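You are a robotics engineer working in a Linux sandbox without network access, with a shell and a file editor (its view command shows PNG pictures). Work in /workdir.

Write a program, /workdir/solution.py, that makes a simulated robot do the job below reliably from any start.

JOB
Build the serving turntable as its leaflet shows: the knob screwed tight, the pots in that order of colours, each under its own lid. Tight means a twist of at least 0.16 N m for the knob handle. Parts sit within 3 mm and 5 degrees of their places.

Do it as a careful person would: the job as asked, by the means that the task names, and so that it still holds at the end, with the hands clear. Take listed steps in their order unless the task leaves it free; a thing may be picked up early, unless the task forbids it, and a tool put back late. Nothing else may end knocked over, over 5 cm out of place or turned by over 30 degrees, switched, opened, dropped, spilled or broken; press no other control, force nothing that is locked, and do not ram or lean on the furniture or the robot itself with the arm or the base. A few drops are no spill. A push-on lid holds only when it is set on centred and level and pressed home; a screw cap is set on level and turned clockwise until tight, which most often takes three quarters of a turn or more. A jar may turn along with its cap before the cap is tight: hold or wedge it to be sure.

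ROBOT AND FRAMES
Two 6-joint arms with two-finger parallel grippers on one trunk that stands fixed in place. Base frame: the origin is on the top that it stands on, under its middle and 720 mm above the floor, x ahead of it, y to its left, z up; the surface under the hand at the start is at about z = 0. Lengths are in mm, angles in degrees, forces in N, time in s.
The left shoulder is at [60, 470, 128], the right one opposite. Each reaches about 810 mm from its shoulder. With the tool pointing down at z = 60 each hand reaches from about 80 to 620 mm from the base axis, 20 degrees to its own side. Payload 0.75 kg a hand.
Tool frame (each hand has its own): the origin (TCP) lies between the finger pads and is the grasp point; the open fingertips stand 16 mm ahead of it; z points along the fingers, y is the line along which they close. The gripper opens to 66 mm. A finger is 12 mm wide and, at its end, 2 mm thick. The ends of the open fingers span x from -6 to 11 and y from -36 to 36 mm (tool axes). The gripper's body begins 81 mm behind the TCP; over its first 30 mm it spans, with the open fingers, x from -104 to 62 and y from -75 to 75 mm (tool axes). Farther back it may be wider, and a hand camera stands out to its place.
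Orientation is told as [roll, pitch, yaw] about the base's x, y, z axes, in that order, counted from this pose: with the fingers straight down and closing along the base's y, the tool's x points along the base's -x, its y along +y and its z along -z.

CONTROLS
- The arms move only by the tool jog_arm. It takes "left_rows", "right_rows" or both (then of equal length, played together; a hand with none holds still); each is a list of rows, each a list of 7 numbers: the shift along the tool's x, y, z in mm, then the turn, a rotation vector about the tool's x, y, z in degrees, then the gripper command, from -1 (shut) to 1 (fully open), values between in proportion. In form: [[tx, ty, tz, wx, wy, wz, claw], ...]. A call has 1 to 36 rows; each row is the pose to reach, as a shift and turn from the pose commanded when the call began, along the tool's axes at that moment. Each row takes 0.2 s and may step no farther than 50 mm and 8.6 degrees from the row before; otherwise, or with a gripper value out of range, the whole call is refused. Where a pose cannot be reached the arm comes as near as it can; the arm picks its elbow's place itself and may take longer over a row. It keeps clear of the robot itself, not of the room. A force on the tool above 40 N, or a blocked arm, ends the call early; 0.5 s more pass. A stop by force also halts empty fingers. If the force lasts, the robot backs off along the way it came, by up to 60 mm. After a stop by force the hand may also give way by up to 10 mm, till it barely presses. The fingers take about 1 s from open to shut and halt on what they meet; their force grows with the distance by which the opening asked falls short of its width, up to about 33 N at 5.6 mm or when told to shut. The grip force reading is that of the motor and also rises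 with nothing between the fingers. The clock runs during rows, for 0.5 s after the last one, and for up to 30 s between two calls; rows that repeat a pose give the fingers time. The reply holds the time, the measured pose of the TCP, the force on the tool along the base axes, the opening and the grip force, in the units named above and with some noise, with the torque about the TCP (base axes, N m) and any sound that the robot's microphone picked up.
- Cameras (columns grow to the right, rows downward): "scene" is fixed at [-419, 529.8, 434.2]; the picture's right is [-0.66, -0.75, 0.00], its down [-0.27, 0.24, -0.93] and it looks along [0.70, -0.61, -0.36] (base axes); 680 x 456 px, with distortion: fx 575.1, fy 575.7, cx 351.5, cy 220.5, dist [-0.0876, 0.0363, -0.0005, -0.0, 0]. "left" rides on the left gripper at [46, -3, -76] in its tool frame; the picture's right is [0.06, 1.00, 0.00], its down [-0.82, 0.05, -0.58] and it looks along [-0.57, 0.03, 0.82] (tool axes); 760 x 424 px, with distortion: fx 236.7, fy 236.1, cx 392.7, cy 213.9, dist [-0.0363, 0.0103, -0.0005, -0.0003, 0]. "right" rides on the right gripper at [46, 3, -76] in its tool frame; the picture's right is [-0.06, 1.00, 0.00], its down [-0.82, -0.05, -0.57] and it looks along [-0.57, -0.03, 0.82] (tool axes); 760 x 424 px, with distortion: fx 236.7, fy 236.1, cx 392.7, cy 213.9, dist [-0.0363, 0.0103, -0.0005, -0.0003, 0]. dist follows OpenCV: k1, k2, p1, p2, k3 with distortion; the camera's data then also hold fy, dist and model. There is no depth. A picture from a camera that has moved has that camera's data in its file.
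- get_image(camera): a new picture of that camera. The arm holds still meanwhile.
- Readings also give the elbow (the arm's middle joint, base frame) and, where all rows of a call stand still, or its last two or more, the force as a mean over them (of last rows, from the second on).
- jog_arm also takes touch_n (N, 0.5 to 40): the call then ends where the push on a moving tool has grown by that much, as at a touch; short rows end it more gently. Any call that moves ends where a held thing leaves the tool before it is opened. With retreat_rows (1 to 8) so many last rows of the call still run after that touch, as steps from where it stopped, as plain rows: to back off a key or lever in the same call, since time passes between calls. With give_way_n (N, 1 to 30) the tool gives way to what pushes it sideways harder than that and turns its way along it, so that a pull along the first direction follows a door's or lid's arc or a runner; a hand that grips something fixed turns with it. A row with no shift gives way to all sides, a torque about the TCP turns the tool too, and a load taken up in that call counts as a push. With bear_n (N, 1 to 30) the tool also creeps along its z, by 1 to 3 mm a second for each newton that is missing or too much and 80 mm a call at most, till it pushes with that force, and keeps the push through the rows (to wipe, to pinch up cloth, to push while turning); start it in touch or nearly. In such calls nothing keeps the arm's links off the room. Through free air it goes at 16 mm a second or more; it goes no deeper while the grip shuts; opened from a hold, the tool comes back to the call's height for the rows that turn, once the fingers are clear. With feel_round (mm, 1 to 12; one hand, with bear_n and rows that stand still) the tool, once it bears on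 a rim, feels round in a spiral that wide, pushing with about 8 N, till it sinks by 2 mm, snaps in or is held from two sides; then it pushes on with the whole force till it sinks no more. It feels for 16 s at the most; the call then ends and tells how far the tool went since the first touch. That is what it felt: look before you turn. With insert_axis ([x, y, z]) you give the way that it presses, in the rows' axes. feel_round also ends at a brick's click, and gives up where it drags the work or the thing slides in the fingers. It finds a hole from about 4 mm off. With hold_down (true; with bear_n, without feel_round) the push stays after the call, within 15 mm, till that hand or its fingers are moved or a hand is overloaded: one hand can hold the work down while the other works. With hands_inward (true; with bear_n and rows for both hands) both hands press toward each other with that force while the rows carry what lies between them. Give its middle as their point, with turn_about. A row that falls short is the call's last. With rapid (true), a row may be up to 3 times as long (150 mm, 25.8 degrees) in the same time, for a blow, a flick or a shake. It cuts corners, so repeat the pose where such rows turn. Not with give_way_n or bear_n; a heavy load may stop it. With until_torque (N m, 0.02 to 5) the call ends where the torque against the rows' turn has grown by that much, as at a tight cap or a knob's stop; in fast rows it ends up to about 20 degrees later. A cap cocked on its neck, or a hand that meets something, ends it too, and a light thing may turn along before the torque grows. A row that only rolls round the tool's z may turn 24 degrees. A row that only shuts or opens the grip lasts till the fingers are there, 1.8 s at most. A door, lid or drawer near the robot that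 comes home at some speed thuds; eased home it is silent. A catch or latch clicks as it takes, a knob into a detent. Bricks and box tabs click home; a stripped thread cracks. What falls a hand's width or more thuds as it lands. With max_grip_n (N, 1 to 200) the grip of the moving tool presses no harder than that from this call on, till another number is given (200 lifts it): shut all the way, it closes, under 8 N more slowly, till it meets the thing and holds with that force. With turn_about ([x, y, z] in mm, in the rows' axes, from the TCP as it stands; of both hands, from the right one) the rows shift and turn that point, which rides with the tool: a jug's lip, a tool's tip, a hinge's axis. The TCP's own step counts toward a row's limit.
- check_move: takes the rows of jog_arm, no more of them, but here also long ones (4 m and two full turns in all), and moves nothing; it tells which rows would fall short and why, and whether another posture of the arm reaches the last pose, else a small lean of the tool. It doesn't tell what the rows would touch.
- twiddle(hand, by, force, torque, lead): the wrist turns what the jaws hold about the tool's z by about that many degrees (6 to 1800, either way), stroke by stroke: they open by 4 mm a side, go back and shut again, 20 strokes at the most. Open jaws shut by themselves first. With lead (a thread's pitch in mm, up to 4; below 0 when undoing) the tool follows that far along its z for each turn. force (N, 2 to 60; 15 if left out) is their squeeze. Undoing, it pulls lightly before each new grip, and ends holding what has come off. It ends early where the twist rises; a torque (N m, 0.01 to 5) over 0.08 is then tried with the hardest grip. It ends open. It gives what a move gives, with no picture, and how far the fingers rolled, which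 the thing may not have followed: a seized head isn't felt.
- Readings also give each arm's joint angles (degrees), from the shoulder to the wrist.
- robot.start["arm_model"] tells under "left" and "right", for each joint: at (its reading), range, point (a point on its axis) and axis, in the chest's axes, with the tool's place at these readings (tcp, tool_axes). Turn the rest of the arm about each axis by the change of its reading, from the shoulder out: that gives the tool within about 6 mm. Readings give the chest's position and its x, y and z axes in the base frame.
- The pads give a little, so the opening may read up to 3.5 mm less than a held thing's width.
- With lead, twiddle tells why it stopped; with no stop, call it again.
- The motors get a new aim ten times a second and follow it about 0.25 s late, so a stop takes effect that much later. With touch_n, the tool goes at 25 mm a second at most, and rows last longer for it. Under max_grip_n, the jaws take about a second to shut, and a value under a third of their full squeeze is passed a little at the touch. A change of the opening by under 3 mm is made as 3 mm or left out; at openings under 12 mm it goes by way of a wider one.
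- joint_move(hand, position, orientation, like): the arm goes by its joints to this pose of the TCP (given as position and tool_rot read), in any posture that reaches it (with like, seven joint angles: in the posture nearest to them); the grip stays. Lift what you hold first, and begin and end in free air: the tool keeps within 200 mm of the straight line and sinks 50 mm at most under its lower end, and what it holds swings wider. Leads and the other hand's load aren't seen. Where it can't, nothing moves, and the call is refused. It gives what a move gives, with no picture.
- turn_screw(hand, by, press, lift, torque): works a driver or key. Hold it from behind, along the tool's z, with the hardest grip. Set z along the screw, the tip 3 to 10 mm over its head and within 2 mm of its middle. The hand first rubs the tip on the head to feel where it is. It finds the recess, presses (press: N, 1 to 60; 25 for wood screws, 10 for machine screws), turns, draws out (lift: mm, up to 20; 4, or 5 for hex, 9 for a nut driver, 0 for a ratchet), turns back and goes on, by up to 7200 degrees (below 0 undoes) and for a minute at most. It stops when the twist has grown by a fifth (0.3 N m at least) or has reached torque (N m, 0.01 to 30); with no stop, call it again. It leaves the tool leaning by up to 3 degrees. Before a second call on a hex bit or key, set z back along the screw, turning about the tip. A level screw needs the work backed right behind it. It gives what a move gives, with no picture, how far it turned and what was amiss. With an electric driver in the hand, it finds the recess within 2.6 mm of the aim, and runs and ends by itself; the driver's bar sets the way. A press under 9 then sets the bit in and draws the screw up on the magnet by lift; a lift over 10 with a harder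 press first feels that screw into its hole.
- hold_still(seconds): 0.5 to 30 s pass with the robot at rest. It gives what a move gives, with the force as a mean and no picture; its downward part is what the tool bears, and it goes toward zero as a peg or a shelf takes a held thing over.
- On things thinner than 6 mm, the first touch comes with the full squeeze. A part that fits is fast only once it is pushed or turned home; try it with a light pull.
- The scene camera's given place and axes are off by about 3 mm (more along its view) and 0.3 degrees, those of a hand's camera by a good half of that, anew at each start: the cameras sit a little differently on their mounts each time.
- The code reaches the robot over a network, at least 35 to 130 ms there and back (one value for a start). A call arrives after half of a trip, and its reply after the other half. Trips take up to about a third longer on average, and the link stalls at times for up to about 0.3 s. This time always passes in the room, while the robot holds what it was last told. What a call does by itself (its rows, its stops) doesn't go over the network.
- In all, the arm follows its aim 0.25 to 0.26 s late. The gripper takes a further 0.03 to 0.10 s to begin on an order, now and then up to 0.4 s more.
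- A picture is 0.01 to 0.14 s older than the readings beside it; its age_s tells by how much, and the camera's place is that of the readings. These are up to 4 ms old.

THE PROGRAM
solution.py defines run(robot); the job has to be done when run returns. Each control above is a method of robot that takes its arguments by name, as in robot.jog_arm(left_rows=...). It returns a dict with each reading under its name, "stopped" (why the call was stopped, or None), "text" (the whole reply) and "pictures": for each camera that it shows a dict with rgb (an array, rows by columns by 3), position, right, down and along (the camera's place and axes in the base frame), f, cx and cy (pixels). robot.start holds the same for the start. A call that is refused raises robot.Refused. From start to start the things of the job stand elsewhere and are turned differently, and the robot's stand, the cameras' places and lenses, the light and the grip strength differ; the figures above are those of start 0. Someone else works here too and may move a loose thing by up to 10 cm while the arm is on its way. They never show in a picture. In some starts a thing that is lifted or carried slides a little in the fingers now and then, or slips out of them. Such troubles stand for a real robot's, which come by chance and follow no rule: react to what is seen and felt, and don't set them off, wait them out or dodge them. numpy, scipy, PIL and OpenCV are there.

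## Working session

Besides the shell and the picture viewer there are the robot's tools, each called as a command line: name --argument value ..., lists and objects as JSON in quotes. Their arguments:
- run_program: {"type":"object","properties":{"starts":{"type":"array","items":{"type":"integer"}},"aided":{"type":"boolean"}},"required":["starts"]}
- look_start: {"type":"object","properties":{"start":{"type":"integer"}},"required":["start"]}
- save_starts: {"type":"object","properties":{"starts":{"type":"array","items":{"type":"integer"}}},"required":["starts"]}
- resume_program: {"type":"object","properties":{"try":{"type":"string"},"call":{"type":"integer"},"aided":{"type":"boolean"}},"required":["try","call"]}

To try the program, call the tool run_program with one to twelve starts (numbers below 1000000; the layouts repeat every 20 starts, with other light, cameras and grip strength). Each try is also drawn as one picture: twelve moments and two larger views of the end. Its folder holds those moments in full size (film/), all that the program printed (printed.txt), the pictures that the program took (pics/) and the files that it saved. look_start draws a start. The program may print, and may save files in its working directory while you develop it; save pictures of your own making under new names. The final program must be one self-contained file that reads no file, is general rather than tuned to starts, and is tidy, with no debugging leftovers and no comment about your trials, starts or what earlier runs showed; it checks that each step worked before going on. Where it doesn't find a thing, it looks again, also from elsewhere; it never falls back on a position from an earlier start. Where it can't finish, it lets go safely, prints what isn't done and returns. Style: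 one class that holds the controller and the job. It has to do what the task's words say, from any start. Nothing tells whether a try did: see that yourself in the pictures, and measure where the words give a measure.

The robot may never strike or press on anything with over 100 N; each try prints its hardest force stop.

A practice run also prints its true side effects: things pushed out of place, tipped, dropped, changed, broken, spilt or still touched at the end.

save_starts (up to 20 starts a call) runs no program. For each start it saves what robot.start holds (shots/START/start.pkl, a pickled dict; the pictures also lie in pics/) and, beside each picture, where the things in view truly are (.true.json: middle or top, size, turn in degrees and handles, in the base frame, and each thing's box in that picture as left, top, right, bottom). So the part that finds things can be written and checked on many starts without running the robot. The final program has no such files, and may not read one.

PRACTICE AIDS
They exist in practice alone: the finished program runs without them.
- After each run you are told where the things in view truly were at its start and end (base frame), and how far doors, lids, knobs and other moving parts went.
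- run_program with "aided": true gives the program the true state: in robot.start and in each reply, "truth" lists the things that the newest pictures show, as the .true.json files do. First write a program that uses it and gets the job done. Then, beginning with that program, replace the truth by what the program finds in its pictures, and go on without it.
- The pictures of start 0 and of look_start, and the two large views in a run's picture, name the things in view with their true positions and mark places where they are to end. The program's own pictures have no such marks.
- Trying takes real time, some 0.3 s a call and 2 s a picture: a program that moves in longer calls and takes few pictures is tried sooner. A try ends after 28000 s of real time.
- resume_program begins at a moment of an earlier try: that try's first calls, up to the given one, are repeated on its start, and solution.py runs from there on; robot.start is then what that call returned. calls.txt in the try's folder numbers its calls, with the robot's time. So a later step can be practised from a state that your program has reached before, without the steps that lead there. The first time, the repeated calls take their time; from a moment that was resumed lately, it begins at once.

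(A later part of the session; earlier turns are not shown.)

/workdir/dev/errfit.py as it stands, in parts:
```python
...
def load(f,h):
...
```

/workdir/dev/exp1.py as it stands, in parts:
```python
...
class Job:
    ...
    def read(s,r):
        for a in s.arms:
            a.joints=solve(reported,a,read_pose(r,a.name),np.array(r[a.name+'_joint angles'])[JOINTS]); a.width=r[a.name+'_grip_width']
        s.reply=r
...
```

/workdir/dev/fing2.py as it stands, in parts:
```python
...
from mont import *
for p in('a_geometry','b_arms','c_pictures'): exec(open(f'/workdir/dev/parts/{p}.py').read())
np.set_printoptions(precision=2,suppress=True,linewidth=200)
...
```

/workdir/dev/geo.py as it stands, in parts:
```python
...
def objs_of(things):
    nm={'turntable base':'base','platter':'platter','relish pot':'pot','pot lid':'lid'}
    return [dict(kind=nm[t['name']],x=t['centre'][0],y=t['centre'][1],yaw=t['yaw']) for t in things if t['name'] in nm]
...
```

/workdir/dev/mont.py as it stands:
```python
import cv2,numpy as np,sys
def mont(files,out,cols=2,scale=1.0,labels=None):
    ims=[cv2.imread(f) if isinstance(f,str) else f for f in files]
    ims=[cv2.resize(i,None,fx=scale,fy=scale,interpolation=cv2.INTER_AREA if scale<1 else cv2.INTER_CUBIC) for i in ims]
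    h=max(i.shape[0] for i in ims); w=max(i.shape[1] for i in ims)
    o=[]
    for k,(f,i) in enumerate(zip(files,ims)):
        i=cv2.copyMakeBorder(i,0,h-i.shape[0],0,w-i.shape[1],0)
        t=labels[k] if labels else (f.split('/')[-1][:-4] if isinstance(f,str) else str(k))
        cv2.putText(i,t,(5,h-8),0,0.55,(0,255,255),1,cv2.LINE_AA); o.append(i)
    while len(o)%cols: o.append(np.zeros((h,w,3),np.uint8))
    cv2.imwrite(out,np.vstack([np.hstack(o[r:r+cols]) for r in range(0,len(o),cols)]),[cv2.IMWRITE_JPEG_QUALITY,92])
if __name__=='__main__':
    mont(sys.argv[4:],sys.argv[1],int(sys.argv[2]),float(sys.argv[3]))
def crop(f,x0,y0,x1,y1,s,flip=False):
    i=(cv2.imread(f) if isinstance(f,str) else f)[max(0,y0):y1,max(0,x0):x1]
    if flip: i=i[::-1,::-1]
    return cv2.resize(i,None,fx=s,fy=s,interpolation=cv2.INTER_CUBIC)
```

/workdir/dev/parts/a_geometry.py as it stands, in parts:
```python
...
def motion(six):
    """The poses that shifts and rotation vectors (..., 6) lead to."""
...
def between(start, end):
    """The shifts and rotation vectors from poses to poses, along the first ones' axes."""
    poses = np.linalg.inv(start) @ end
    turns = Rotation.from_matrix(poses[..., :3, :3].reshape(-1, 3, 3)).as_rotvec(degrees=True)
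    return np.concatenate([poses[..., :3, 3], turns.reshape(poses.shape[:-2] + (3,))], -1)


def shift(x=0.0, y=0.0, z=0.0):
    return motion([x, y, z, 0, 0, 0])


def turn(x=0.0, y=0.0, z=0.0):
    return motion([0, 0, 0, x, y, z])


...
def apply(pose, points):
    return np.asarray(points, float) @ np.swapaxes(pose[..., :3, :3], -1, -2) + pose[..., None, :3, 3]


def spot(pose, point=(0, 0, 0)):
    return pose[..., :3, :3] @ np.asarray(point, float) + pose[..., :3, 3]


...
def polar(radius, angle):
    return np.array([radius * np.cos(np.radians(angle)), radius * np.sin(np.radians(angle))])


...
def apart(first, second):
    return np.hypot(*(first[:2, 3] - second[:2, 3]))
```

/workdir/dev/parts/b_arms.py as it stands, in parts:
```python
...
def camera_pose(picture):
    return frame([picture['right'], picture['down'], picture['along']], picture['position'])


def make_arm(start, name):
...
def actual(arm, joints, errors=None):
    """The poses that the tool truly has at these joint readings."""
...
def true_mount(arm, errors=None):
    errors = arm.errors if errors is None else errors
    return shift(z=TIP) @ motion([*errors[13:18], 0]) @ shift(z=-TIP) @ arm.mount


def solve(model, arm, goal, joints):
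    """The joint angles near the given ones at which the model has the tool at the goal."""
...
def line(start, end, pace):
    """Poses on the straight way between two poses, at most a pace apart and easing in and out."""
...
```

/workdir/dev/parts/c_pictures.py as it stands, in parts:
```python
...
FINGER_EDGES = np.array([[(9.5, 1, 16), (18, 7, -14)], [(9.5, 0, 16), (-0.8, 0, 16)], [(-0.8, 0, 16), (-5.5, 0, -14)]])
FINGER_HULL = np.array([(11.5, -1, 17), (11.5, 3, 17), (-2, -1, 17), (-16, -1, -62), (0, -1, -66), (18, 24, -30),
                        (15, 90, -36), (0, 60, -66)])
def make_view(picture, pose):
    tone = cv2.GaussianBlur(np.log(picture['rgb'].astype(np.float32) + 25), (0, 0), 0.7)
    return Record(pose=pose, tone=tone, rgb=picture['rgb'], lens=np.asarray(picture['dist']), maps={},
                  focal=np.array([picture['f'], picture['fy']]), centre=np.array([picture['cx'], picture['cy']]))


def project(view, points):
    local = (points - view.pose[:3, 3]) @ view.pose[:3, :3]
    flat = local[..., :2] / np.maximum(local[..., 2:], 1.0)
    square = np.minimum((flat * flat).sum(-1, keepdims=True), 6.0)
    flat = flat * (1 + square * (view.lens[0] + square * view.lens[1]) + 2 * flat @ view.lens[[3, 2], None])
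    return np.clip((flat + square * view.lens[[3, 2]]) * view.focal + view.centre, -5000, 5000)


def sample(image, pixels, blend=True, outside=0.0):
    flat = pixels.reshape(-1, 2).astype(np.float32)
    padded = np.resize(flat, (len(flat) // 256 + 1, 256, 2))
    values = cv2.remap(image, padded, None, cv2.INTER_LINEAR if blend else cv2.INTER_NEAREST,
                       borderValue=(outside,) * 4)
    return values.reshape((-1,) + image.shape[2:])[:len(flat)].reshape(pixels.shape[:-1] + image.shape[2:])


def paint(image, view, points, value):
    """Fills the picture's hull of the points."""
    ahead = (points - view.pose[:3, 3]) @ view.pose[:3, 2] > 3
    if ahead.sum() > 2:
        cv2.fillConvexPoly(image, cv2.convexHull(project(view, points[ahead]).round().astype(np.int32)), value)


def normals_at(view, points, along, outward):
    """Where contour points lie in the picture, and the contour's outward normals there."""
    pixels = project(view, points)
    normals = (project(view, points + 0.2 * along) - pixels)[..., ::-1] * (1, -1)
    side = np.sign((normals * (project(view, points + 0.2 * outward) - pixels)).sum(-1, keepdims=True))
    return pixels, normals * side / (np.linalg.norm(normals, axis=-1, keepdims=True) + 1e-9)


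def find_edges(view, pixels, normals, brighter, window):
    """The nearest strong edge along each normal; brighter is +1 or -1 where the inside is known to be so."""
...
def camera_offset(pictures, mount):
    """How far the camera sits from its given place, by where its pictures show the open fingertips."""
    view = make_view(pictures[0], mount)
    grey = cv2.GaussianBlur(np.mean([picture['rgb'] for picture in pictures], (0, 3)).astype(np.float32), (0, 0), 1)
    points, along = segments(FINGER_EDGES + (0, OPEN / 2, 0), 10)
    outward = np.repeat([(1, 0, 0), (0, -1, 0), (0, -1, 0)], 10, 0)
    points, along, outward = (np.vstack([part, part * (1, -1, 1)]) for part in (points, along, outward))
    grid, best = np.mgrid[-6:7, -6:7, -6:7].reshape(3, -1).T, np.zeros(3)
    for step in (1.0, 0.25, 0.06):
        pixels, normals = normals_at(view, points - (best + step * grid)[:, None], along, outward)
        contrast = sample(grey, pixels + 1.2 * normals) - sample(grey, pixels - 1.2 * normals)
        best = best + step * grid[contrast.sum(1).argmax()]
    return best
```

View /workdir/view/a.jpg

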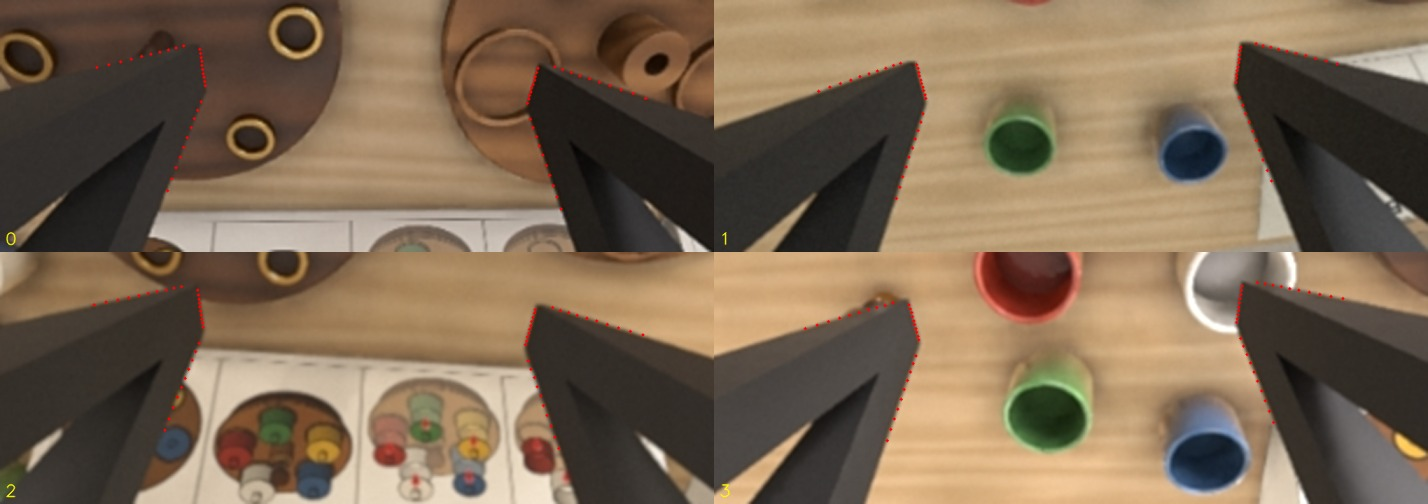

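```bash
cd /workdir/dev && python3 - <<'E'
import re
s=open('parts/c_pictures.py').read()
s=re.sub(r'FINGER_EDGES = .*','FINGER_EDGES = np.array([[(9.4, 1, 16), (17.3, 7, -14)], [(9.5, 0, 16), (-0.8, 0, 16)],\n                         [(-0.7, 0, 16), (-6, 0, -14)]])',s)
s=s.replace('np.mgrid[-6:7, -6:7, -6:7]','np.mgrid[-6:7, -6:7, -8:9]')
open('parts/c_pictures.py','w').write(s)
E
cat > parts/d_shapes.py <<'E'
# ---------------------------------------------------------------- the parts

RINGS = [polar(75, 60 * index) for index in range(6)]
WELLS = [polar(77.1, 90 + 72 * index) for index in range(5)]
BALL_PROFILE = [(10 * np.cos(angle), 10 + 10 * np.sin(angle)) for angle in np.radians(np.arange(-70, 90, 10))]


def outline(profile, brighter=0, centre=(0, 0)):
    """Samples of the contour of a convex turned solid; a profile of one (radius, height) is a plain circle."""
    profile = np.array(profile, float)
    count = int(np.clip(1.3 * profile[:, 0].max(), 24, 80))
    outward = np.c_[polar(1, np.arange(count) * 360 / count).T, np.zeros(count)]
    return (np.tile(centre, (count, 1)), np.tile(np.resize(profile, (16, 2)), (count, 1, 1)),
            np.cross((0, 0, 1), outward), outward, np.full(count, brighter))


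def circle(radius, height, count=12):
    return np.c_[polar(radius, np.arange(count) * 360 / count).T, np.full(count, height)]


def make_shape(outlines, skin, solids, period=0):
    """Outlines to fit, points that have the part's colour, and cylinders (radius, foot, top) that enclose it."""
    centres, profiles, along, outward, brighter = (np.concatenate(column) for column in zip(*outlines))
    return Record(centres=centres, profiles=profiles, along=along, outward=outward, brighter=brighter,
                  skin=np.vstack(skin), solids=solids, period=period, top=max(solid[2] for solid in solids))


SHAPES = {
    'base': make_shape(
        [outline([(100, 1), (100, 20)], -1)]
        + [outline([(radius, 30)], sign, ring) for ring in RINGS for radius, sign in ((14.55, 1), (10.3, -1))],
        [circle(45, 20), circle(94, 20)], [(100, 0, 20), (6, 20, 99)], 60),
    'platter': make_shape(
        [outline([(115, 1), (115, 8.2)]), outline([(6.5, 44)], -1), outline([(18.9, 44)])]
        + [outline([(radius, 17.7)], sign, well) for well in WELLS for radius, sign in ((32.9, 1), (29, -1))],
        [circle(35, 8), circle(112, 8)], [(115, 0, 18), (19, 18, 44)], 72),
    'pot': make_shape([outline([(28, 42)]), outline([(24, 42)], -1)], [circle(26, 42)], [(28, 0, 42)]),
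    'lid': make_shape([outline([(28, 9)])], [circle(23, 11), circle(14, 14, 6)], [(28, 0, 15), (9, 15, 31)]),
    'knob': make_shape([outline([(16, 38), (16, 47), (9, 53)], -1)], [circle(10, 46, 8), circle(0, 50, 1)],
                       [(16, 0, 54)]),
    'ball': make_shape([outline(BALL_PROFILE)], [circle(4, 18, 6), circle(0, 20, 1)], [(10, 0, 20)]),
}


def make_thing(kind, colour, pose=None):
    return Record(kind=kind, colour=colour, pose=pose, shape=SHAPES[kind], stay=None, placed=False)


def contour(shape, poses, eye):
    """The points of a shape's outlines, in its own frame, that an eye sees as edges."""
    eye = np.einsum('...ji,...j->...i', poses[..., :3, :3], eye - poses[..., :3, 3])[..., None, :]
    ahead = ((eye[..., :2] - shape.centres) * shape.outward[:, :2]).sum(-1)
    steep = (shape.profiles[..., 0] - ahead[..., None]) / np.maximum(eye[..., 2:] - shape.profiles[..., 1], 1)
    corner = shape.profiles[np.arange(len(shape.centres)), steep.argmax(-1)]
    return np.concatenate([shape.centres + corner[..., :1] * shape.outward[:, :2], corner[..., 1:]], -1)


def show(view, shape, poses):
    """A shape's outlines at these poses: own points, pixels, normals, and which of them are in sight."""
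    local = contour(shape, poses, view.pose[:3, 3])
    axes = np.swapaxes(poses[..., :3, :3], -1, -2)
    points = apply(poses, local)
    pixels, normals = normals_at(view, points, shape.along @ axes, shape.outward @ axes)
    return local, pixels, normals, in_sight(view, points, pixels)


def in_sight(view, points, pixels):
    return sample(view.cover, pixels, False, 1000) < points[..., 2] + 3


def cover_up(view, tool, width, things):
    """Notes for each pixel the height of the fingers or of the other things that it shows."""
    cover = np.full(view.tone.shape[:2], -100, np.float32)
    solids = [(thing.pose[2, 3] + top, apply(thing.pose, np.vstack([circle(radius, z, 24) for z in (foot, top)])))
              for thing in things for radius, foot, top in thing.shape.solids]
    for height, points in sorted(solids, key=lambda solid: solid[0]):
        paint(cover, view, points, float(height))
    for side in (1, -1):
        paint(cover, view, apply(tool, (FINGER_HULL + (0, width / 2, 0)) * (1, side, 1)), 1000)
    cover[[0, -1]] = cover[:, [0, -1]] = 1000
    view.cover = cv2.dilate(cover, np.ones((5, 5), np.uint8))


def fit(view, shape, start, expected, spread, windows=(5, 3, 2, 2)):
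    """Fits a shape's outlines to the picture's edges, leaning toward an expected pose by its spread."""
    pose, growth = start, 0.0
    nudges = motion(0.02 * np.eye(6))
    stiffness = np.diag(np.append(spread, 0.25) ** -2.0)
    for window in windows:
        local, pixels, normals, seen = show(view, shape, pose)
        edges, found = find_edges(view, pixels, normals, shape.brighter, window)
        misses = ((edges - pixels) * normals).sum(1) - growth
        slopes = ((project(view, apply(pose @ nudges, local)) - pixels) * normals).sum(2).T / 0.02
        slopes = np.c_[slopes, np.ones(len(slopes))]
        pull, change = stiffness @ np.append(between(pose, expected), -growth), np.zeros(7)
        for _ in range(6):
            weighted = slopes.T * (seen & found) / (0.16 + ((misses - slopes @ change) * 1.6 / window) ** 2)
            change = np.linalg.solve(weighted @ slopes + stiffness, weighted @ misses + pull)
        pose, growth = pose @ motion(change[:6]), growth + change[6]
    misses -= slopes @ change
    close = seen & found & (np.abs(misses) < 0.6 + 0.15 * np.abs(slopes[:, :2]).max())
    # What the edges alone tell of the pose, as a root of its weight and the offset that goes with it.
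    weight, lean = weighted @ slopes, weighted @ misses
    share = weight[:6, 6] / (weight[6, 6] + stiffness[6, 6])
    lean = lean[:6] - share * (lean[6] - stiffness[6, 6] * growth)
    doubt = np.linalg.inv(weight[:6, :6] - np.outer(share, weight[6, :6]) + 1e-4 * np.eye(6))
    root = np.linalg.inv(np.linalg.cholesky(doubt + np.diag([.3, .3, .3, .08, .08, .08]) ** 2))
    return Record(pose=pose, seen=seen.mean(), support=close.sum() / (seen.sum() + 4), root=root,
                  offset=root @ doubt @ lean, relative=np.linalg.inv(view.pose) @ pose)


def edge_score(view, shape, poses, chosen=slice(None)):
    """How well the picture's edges run along a shape's outlines, for each of many poses."""
    if 'edges' not in view.maps:
        across, down = (cv2.Sobel(view.tone, cv2.CV_32F, *order) / 8 for order in ((1, 0), (0, 1)))
        grain = np.dstack([(across ** 2 - down ** 2).sum(2), 2 * (across * down).sum(2)])
        view.maps['edges'] = cv2.GaussianBlur(grain / (np.linalg.norm(grain, axis=2, keepdims=True) + 0.003),
                                              (0, 0), 1.5)
    _, pixels, normals, seen = show(view, shape, poses)
    wanted = np.stack([normals[..., 0] ** 2 - normals[..., 1] ** 2, 2 * normals.prod(-1)], -1)
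    scores = ((sample(view.maps['edges'], pixels) * wanted).sum(-1) * seen)[..., chosen]
    return scores.sum(-1) / (seen[..., chosen].sum(-1) + 0.25 * scores.shape[-1])


def calibrate(arms, sightings, stays):
    """Adjusts the arms' errors and the things' places so that all sightings agree.

    A stay is a level pose at which a thing has stood untouched; a sighting refers to one of them.
    """
    count, size = len(sightings), len(ERROR_SPREAD)
    hand, stay, joints, relative, root, offset = (np.array([getattr(sighting, name) for sighting in sightings])
                                                  for name in ('hand', 'stay', 'joints', 'relative', 'root', 'offset'))

    def misfit(errors, places):
        cameras = np.empty((count, 4, 4))
        for index, arm in enumerate(arms):
            cameras[hand == index] = actual(arm, joints[hand == index], errors[index]) @ true_mount(arm, errors[index])
        return np.einsum('nij,nj->ni', root, between(cameras @ relative, places[stay])) - offset

    errors, places = np.array([arm.errors for arm in arms]), np.array(stays)
    stiffness = np.concatenate([ERROR_SPREAD ** -2.0] * 2 + [np.full(3 * len(stays), 1e-3)])
    level, rows = [0, 1, 5], np.arange(count)
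    for scale in (30, 10, 4, 3):
        misses, slopes = misfit(errors, places), np.zeros((count, 6, len(stiffness)))
        for index, nudge in enumerate(0.01 * np.eye(size)):
            slopes[rows, :, hand * size + index] = (misfit(errors + nudge, places) - misses) / 0.01
        for index, nudge in enumerate(motion(0.01 * np.eye(6)[level])):
            slopes[rows, :, 2 * size + 3 * stay + index] = (misfit(errors, places @ nudge) - misses) / 0.01
        weights = np.repeat(1 / (1 + (misses ** 2).sum(1) / scale ** 2), 6)
        slopes = slopes.reshape(6 * count, -1)
        pull = stiffness * np.concatenate([errors.ravel(), np.zeros(3 * len(stays))])
        change = -np.linalg.solve(slopes.T * weights @ slopes + np.diag(stiffness),
                                  slopes.T * weights @ misses.ravel() + pull)
        errors = errors + change[:2 * size].reshape(2, size)
        places = places @ motion(change[2 * size:].reshape(-1, 3) @ np.eye(6)[level])
    for arm, values in zip(arms, errors):
        arm.errors = values
    stays[:] = places
    return np.linalg.norm(misses, axis=1)


E
cat > off1.py <<'E'
# truth-guided calibration on the survey logs; saves views for shape and colour statistics
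import pickle,glob,sys,time
from mont import *
for p in('a_geometry','b_arms','c_pictures','d_shapes'): exec(open(f'/workdir/dev/parts/{p}.py').read())
np.set_printoptions(precision=2,suppress=True,linewidth=200)
NM={'turntable base':'base','platter':'platter','relish pot':'pot','pot lid':'lid','knob handle':'knob','steel ball':'ball'}
def truth(D):
    T={}
    for l in [D['start']['truth']]+[p['truth'] for p in D['pics']]:
        for t in l:
            if t['name'] in NM: T.setdefault((NM[t['name']],round(t['centre'][0]/20),round(t['centre'][1]/20)),t)
    out=[]
    for k,t in T.items():
        th=make_thing(k[0],None,shift(*t['centre'][:2],11 if k[0]=='ball' else 0)@turn(z=t['yaw'] if SHAPES[k[0]].period else 0))
        if all(apart(th.pose,o.pose)>8 for o in out): out.append(th)
    return out
def draw(v,things,s=2):
    im=cv2.resize(v.rgb[...,::-1].copy(),None,fx=s,fy=s,interpolation=cv2.INTER_CUBIC)
    for sh,P in things:
        _,u,n,seen=show(v,sh,P)
        for x in u[seen]: cv2.circle(im,tuple(((x+.5)*s-.5).round().astype(int).tolist()),1,(255,255,0),-1)
    return im
def run(f):
    D=pickle.load(open(f,'rb')); things=truth(D); arms=[make_arm(D['start'],n) for n in('left','right')]; S=[]; stays=[t.pose.copy() for t in things]; V=[]
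    for hi,a in enumerate(arms):
        P=[p for p in D['pics'] if p['h']==a.name]; a.mount=shift(*camera_offset([p['pic'] for p in P[:5]],a.mount))@a.mount; n=0
        for p in P:
            q=solve(reported,a,camera_pose(p['pic'])@np.linalg.inv(a.given_mount),p['q']); tool=actual(a,q); v=make_view(p['pic'],tool@true_mount(a)); V.append((a,q,v))
            for i,t in enumerate(things):
                t.pose=stays[i]
                if n<3 and t.kind!='base' or t.kind in('ball','knob'): continue
                cover_up(v,tool,66,[o for o in things if o is not t and n>=3])
                if show(v,t.shape,t.pose)[3].mean()<.4 or np.linalg.norm(spot(t.pose)-spot(v.pose))>450: continue
                sp=45 if n<2 else 12 if n<5 else 4
                G=np.mgrid[-sp:sp+1:2,-sp:sp+1:2].reshape(2,-1).T; C=motion(np.c_[G,np.zeros((len(G),4))])@t.pose
                b=C[edge_score(v,t.shape,C,~t.shape.centres.any(1)).argmax()]
                if n<3:
                    sh=make_shape([outline([(100,1),(100,20)],-1)],[circle(1,1)],[(1,1,1)]); b=fit(v,sh,b,b,np.array([50,50,8,3,3,1]),(10,8,5,3)).pose
                    C=b@motion([[0,0,0,0,0,y] for y in range(-15,15)]); b=C[edge_score(v,t.shape,C).argmax()]
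                r=fit(v,t.shape,b,b,np.array([50,50,8,3,3,20] if n<5 else [50,50,1.5,.3,.3,20]),(8,5,3,2,2) if n<3 else (5,3,2,2))
                if r.support>.55: r.hand=hi; r.stay=i; r.joints=q; r.kind=t.kind; S.append(r)
                elif t.kind=='base': print('   poor',a.name,n,r.support)
            if S: t0=time.time(); m=calibrate(arms,S,stays); t0=time.time()-t0
            n+=1
    T0=truth(D); E=np.array([spot(s)-spot(t.pose) for s,t in zip(stays,T0) if t.kind not in('ball','knob')])
    print(f[-18:-8],len(S),'t %.2f'%t0,{k:(round(np.median([x for x,s in zip(m,S) if s.kind==k]),1),round(np.median([s.support for s in S if s.kind==k]),2)) for k in('base','platter','pot','lid')},'err',E.mean(0)[:2],E.std(0)[:2])
    for a in arms: print('   ',a.errors)
    for a,q,v in V: v.tool=actual(a,q); v.pose=v.tool@true_mount(a); v.maps={}; v.h=a.name
    # carry the map's offset over to the things that were not fitted
    A=np.array([spot(t.pose)[:2] for t in T0 if t.kind not in('ball','knob')]); B=np.array([spot(s)[:2] for s,t in zip(stays,T0) if t.kind not in('ball','knob')]); M=cv2.estimateAffinePartial2D(A,B)[0]
    for t,s,t0 in zip(things,stays,T0): t.pose=s if t.kind not in('ball','knob') else shift(*(M@[*spot(t0.pose)[:2],1]),t0.pose[2,3])
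    return [v for a,q,v in V],things
if __name__=='__main__':
    for f in sorted(glob.glob('/workdir/runs/00[78]*/log.pkl')):
        V,things=run(f)
        for v in V: v.tone=None; v.cover=None
        pickle.dump((V,[(t.kind,t.pose) for t in things]),open('/workdir/dev/views_%s.pkl'%f[-11:-8],'wb'))
E
time python3 off1.py 2>&1 | sed 's/np.float64//g'
```

```text
numpy/_core/fromnumeric.py:3860: RuntimeWarning: Mean of empty slice.
  return _methods._mean(a, axis=axis, dtype=dtype,
numpy/_core/_methods.py:144: RuntimeWarning: invalid value encountered in scalar divide
  ret = ret.dtype.type(ret / rcount)
7_start106 58 t 0.06 {'base': ((1.7), (0.89)), 'platter': ((1.6), (0.91)), 'pot': ((1.5), (0.8)), 'lid': ((1.5), (0.86))} err [-0.38  0.22] [0.59 0.79]
    [ 0.36 -0.    0.35 -0.71 -1.46 -2.97 -1.56 -0.51  1.26  0.15 -0.08 -0.07 -0.08 -0.58 -0.13 -0.11 -0.15 -0.23]
    [-0.36 -0.14 -0.18  0.35  1.02  1.22  1.57  0.49 -0.2   0.14  0.49 -0.09  0.03 -0.46  0.44 -0.32  0.02  0.03]
7_start119 58 t 0.04 {'base': ((2.0), (0.92)), 'platter': ((2.3), (0.89)), 'pot': ((1.1), (0.87)), 'lid': ((1.5), (0.85))} err [ 1.98 -0.55] [1.93 1.55]
    [ 1.82 -0.12 -0.1  -3.97 -4.02 -8.12 -5.53 -0.67  0.29  0.49  0.23  0.01 -0.14 -0.62  0.11  0.32 -0.02 -0.11]
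    [-0.71  0.15  0.02  0.46  2.03 -0.69  5.55  0.66  1.19 -0.09  0.21 -0.15 -0.07 -0.96  0.37  0.14  0.12 -0.16]
8_start203 50 t 0.03 {'base': ((1.7), (0.9)), 'platter': ((2.6), (0.75)), 'pot': ((1.3), (0.87)), 'lid': ((1.2), (0.9))} err [-4.67 -4.93] [0.59 0.58]
    [-1.48 -0.37 -0.18  5.05  2.99 -0.64  5.66  0.84  1.48 -0.18  0.65 -0.05 -0.12 -0.67  0.08  0.06 -0.   -0.09]
    [ 1.1   0.53  0.32 -3.88 -0.48  0.39 -5.64 -0.85  0.95 -0.38 -0.52  0.   -0.18 -0.61  0.14 -0.15 -0.22  0.04]
8_start205 52 t 0.04 {'base': ((1.7), (0.91)), 'platter': ((2.0), (0.86)), 'pot': ((1.2), (0.87)), 'lid': ((1.4), (0.84))} err [ 5.37 -0.08] [0.25 0.51]
    [-0.33  0.24 -0.62  0.83 -0.37 -2.49  1.15 -0.09  1.45  0.14  0.14 -0.11  0.13 -0.65 -0.    0.2  -0.08 -0.12]
    [ 0.18 -0.18  0.19 -0.37 -2.02  2.04 -1.15  0.07  0.22 -0.02  0.28 -0.04 -0.19 -0.85  0.29 -0.08 -0.12 -0.2 ]
8_start208 61 t 0.04 {'base': ((1.5), (0.9)), 'platter': ((1.8), (0.9)), 'pot': ((1.3), (0.86)), 'lid': ((1.3), (0.84))} err [4.14 5.06] [1.91 1.38]
    [ 0.15 -0.26  0.3  -2.53  0.21  0.08 -0.31  0.09  1.76  0.21  0.49 -0.14 -0.11 -0.41 -0.05  0.29 -0.23 -0.02]
    [ 0.   -0.4   0.08  1.95 -2.27  2.09  0.31 -0.1   0.31  0.21  0.52 -0.05  0.01 -0.55  0.22 -0.09 -0.07 -0.16]
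8_start209 52 t 0.03 {'base': ((2.4), (0.89)), 'platter': ((2.3), (0.84)), 'pot': ((1.8), (0.8)), 'lid': ((1.8), (0.89))} err [-2.76 -0.74] [1.05 0.87]
    [ 0.53 -0.25  0.21  0.05 -1.98  1.28 -3.47  1.52  2.68  0.23  0.21 -0.12 -0.05 -0.77 -0.26  0.22 -0.12 -0.07]
    [-1.05  0.2   0.09  2.08  2.17 -1.33  3.49 -1.52 -0.28  0.12 -0.1  -0.12 -0.05 -0.66  0.15 -0.18 -0.04 -0.23]
8_start215 38 t 0.03 {'base': ((1.4), (0.9)), 'platter': ((nan), (nan)), 'pot': ((1.5), (0.79)), 'lid': ((1.3), (0.88))} err [-1.05  2.04] [0.39 0.75]
    [ 1.75  0.61  0.01 -6.01 -0.82  1.03 -5.16 -2.61  1.95  0.26 -0.14 -0.12 -0.26 -0.49 -0.04  0.55 -0.09 -0.21]
    [-0.6  -0.33  0.56  1.21  0.81 -2.67  5.17  2.57  1.76  0.08  0.19 -0.1   0.06 -0.46  0.54  0.18  0.02 -0.14]
8_start217 45 t 0.04 {'base': ((2.0), (0.92)), 'platter': ((1.8), (0.87)), 'pot': ((1.2), (0.88)), 'lid': ((1.9), (0.88))} err [3.11 2.21] [1.93 1.38]
    [-1.07 -0.05  0.43  2.31  0.9  -0.73  1.76  2.44  3.04  0.12  0.05 -0.04 -0.1  -0.67 -0.35  0.27  0.11 -0.06]
    [-0.27  0.12 -0.53  2.49 -1.32  1.46 -1.76 -2.46 -0.44  0.19  0.37 -0.08 -0.13 -0.64  0.28 -0.02 -0.15 -0.15]
real	0m35.288s
user	0m36.322s
sys	0m3.772s
```

```bash
cd /workdir/dev && python3 - <<'E'
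import re
s=open('parts/c_pictures.py').read()
s=re.sub(r'FINGER_EDGES = .*\n.*\n','FINGER_EDGES = np.array([[(8.7, 1, 16), (16.6, 7, -14)], [(8.8, 0, 16), (-1.5, 0, 16)],\n                         [(-1.4, 0, 16), (-6.7, 0, -14)]])\n',s)
s=s.replace('[(11.5, -1, 17), (11.5, 3, 17), (-2, -1, 17), (-16, -1, -62)','[(10.5, 0, 17), (10.5, 3, 17), (-2.5, 0, 17), (-18, 0, -62)').replace('(0, -1, -66), (18, 24, -30)','(0, 0, -66), (17, 24, -30)')
open('parts/c_pictures.py','w').write(s)
E
python3 off1.py 2>&1 | grep start | sed 's/np.float64//g' | cut -c1-20,130-; cat > off2.py <<'E'
from off1 import *
def load():
    out=[]
    for f in sorted(glob.glob('/workdir/dev/views_*.pkl')):
        V,T=pickle.load(open(f,'rb')); T=[make_thing(k,None,p) for k,p in T]
        for v in V: v.tone=cv2.GaussianBlur(np.log(v.rgb.astype(np.float32)+25),(0,0),.7)
        out.append((f[-7:-4],V,T))
    return out
def upright(v,P,size=(70,80),s=4,z=25):
    # the thing seen by a virtual camera aimed at it
    e=spot(v.pose); c=spot(P,(0,0,z)); f=(c-e)/np.linalg.norm(c-e); r=np.cross(f,(0,0,1)); r/=np.linalg.norm(r); u=np.cross(r,f)
    X,Y=np.meshgrid(np.arange(-size[0]/2,size[0]/2,1/s),np.arange(size[1]/2,-size[1]/2,-1/s)); W=c+X[...,None]*r+Y[...,None]*u
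    im=cv2.remap(v.rgb[...,::-1].copy(),project(v,W).astype(np.float32),None,cv2.INTER_CUBIC)
    def pr(Q): d=Q-e; k=np.linalg.norm(c-e)/(d@f); return np.c_[(d@r)*k+size[0]/2,size[1]/2-(d@u)*k]*s
    return im,pr,np.degrees(np.arcsin(-f[2]))
if __name__=='__main__':
  for kind,n,z,size in(('knob',7,27,(60,80)),('lid',6,14,(70,60)),('ball',10,10,(42,42))):
    C=[]
    for name,V,T in load():
        for t in T:
            if t.kind!=kind: continue
            for v in V:
                cover_up(v,v.tool,66,[o for o in T if o is not t]); d=np.linalg.norm(spot(t.pose)-spot(v.pose))
                if show(v,t.shape,t.pose)[3].mean()>.95 and d<{'knob':300,'lid':290,'ball':210}[kind]: C.append((np.arcsin((v.pose[2,3]-z)/d),v,t))
    C.sort(key=lambda c:c[0]); C=[C[i] for i in np.linspace(0,len(C)-1,n).astype(int)]; ims=[]
    for _,v,t in C:
        im,pr,el=upright(v,t.pose,size,4.5,z); o=im.copy()
        for u in pr(apply(t.pose,contour(t.shape,t.pose,spot(v.pose)))): cv2.circle(o,tuple(u.astype(int).tolist()),1,(255,255,0),-1)
        for zz in(0,10,20,30,40,50)[:{'knob':6,'lid':4,'ball':0}[kind]]: cv2.circle(o,tuple(pr(apply(t.pose,[[0,0,zz]]))[0].astype(int).tolist()),2,(0,0,255),-1)
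        cv2.putText(o,'%d'%el,(3,15),0,.5,(255,255,255)); ims.append(o)
    cv2.imwrite(f'/workdir/view/{kind}.png',np.hstack(ims))
  I=[cv2.imread(f'/workdir/view/{k}.png') for k in('knob','lid','ball')]; w=min(i.shape[1] for i in I); cv2.imwrite('/workdir/view/a.jpg',np.vstack([i[:,:w] for i in I]))
E
python3 off2.py
```

```text
7_start106 58 t 0.040.34  0.16] [0.58 0.78]
7_start119 59 t 0.042.08 -0.66] [1.94 1.54]
8_start203 52 t 0.0345 -5.12] [0.53 0.6 ]
8_start205 52 t 0.045.59 -0.01] [0.29 0.5 ]
8_start208 62 t 0.0418 5.16] [1.92 1.38]
8_start209 54 t 0.0477 -0.76] [1.06 0.89]
8_start215 39 t 0.031  1.97] [0.38 0.74]
8_start217 45 t 0.07.2  2.16] [1.9  1.36]/workdir/dev/off2.py:24: RuntimeWarning: invalid value encountered in arcsin
  if show(v,t.shape,t.pose)[3].mean()>.95 and d<{'knob':300,'lid':290,'ball':210}[kind]: C.append((np.arcsin((v.pose[2,3]-z)/d),v,t))
```

View /workdir/view/a.jpg

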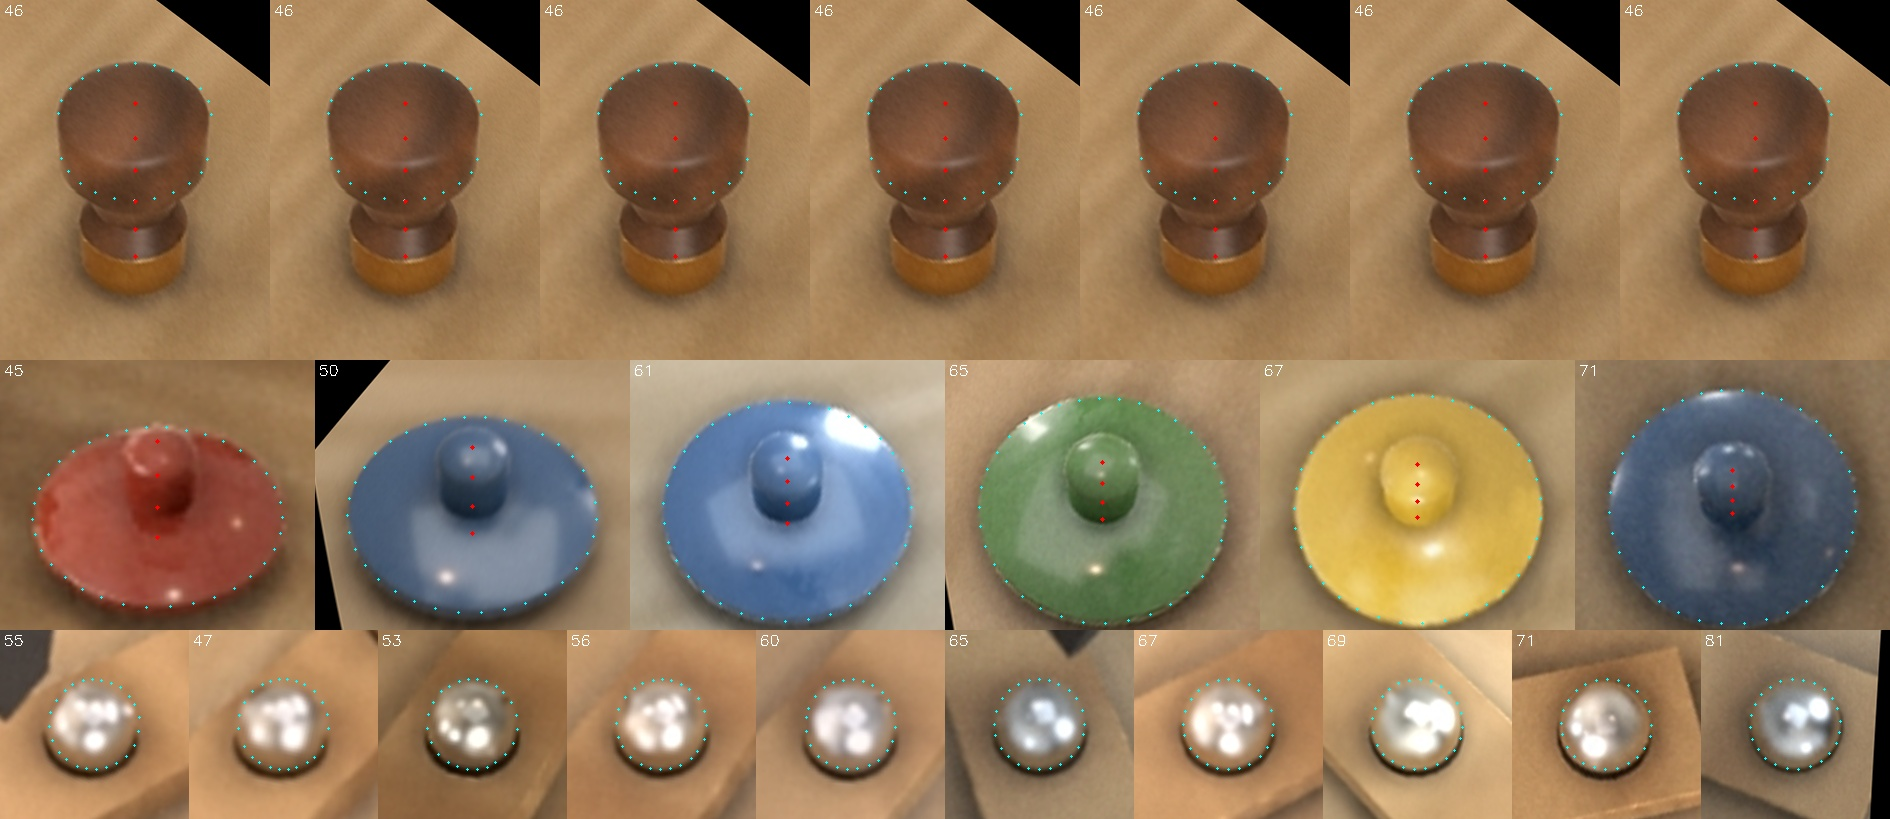

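```bash
cd /workdir/dev && cat > off3.py <<'E'
from off2 import *
def chroma(v):
    t=np.log(cv2.GaussianBlur(v.rgb.astype(np.float32),(0,0),1)+8); return np.dstack([t[...,0]-t[...,1],t[...,2]-t[...,1],t.mean(2)])
W=np.full((800,1500,3),255,np.uint8); col={'base':(0,0,0),'platter':(0,120,255),'pot':(255,0,0),'lid':(255,0,255),'knob':(0,0,200),'ball':(0,160,0),'table':(150,150,150)}
ST={}
for name,V,T in load():
    for h in('left','right'):
        VV=[v for v in V if v.h==h]; tab=[]
        for v in VV:
            v.c=chroma(v); cover_up(v,v.tool,66,T); G=np.mgrid[50:480:10,-500:420:10,0:1].reshape(3,-1).T.astype(float); u=project(v,G); k=in_sight(v,G,u); v.t=sample(v.c,u[k]); tab.append(np.median(v.t,0))
        tab=np.array(tab); t0=np.median(tab[:3],0); print(name,h,t0,tab.std(0))
        for v,tb in zip(VV,tab):
            P=[('table',v.t[::60])]
            for t in T:
                cover_up(v,v.tool,66,[o for o in T if o is not t]); X=apply(t.pose,t.shape.skin); u=project(v,X); k=in_sight(v,X,u)
                if k.mean()>.7 and np.linalg.norm(spot(t.pose)-spot(v.pose))<450: P.append((t.kind,sample(v.c,u[k])[::3]))
            for k,c in P:
                c=c-[t0[0],t0[1],tb[2]]; ST.setdefault(k,[]).append(c)
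                for x in c:
                    cv2.circle(W,(int(300+x[0]*330),int(420-x[1]*330)),1,col[k],-1)
                    if np.hypot(x[0],x[1])<.55: cv2.circle(W,(int(1100+x[1]*500),int(250-x[2]*300)),1,col[k],-1)
for i in range(-4,6):
    cv2.line(W,(int(300+i*82.5),0),(int(300+i*82.5),800),(200,200,200) if i else (0,0,0)); cv2.line(W,(0,int(420-i*82.5)),(760,int(420-i*82.5)),(200,200,200) if i else (0,0,0))
    cv2.line(W,(1100+i*125,0),(1100+i*125,800),(200,200,200) if i else (0,0,0)) if i>-3 else 0; cv2.line(W,(780,250+i*150),(1500,250+i*150),(200,200,200) if i else (0,0,0))
cv2.imwrite('../view/a.png',W)
for k in('table','base','platter','knob','ball'): print(k,np.percentile(np.vstack(ST[k]),[5,50,95],axis=0).T.ravel())
E
python3 off3.py
```

```text
106 left [ 0.15 -0.28  5.07] [0.   0.   0.07]
106 right [ 0.14 -0.26  5.12] [0.   0.01 0.05]
119 left [ 0.22 -0.3   5.05] [0.   0.01 0.05]
119 right [ 0.19 -0.28  5.13] [0.   0.01 0.06]
203 left [ 0.18 -0.21  5.15] [0.   0.   0.03]
203 right [ 0.1  -0.18  5.17] [0.01 0.01 0.09]
205 left [ 0.12 -0.22  4.91] [0.   0.   0.07]
205 right [ 0.2  -0.28  5.01] [0.01 0.01 0.06]
208 left [ 0.21 -0.31  5.  ] [0.   0.01 0.05]
208 right [ 0.22 -0.33  4.91] [0.01 0.02 0.06]
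209 left [ 0.22 -0.31  4.95] [0.   0.   0.06]
209 right [ 0.17 -0.26  4.97] [0.01 0.01 0.11]
215 left [ 0.2  -0.27  4.87] [0.   0.   0.04]
215 right [ 0.17 -0.25  5.  ] [0.   0.01 0.08]
217 left [ 0.22 -0.35  4.92] [0.   0.   0.09]
217 right [ 0.18 -0.27  4.97] [0.01 0.01 0.07]
table [-0.03 -0.    0.05 -0.04  0.    0.09 -0.67  0.    0.16]
base [ 0.    0.08  0.15 -0.26  0.08  0.15 -0.9  -0.63 -0.39]
platter [ 0.06  0.15  0.2  -0.16 -0.09  0.05 -0.7  -0.37 -0.09]
knob [ 0.1   0.12  0.14  0.    0.04  0.08 -0.75 -0.53 -0.44]
ball [-0.18 -0.14 -0.08  0.16  0.22  0.27 -0.11  0.19  0.47]
```

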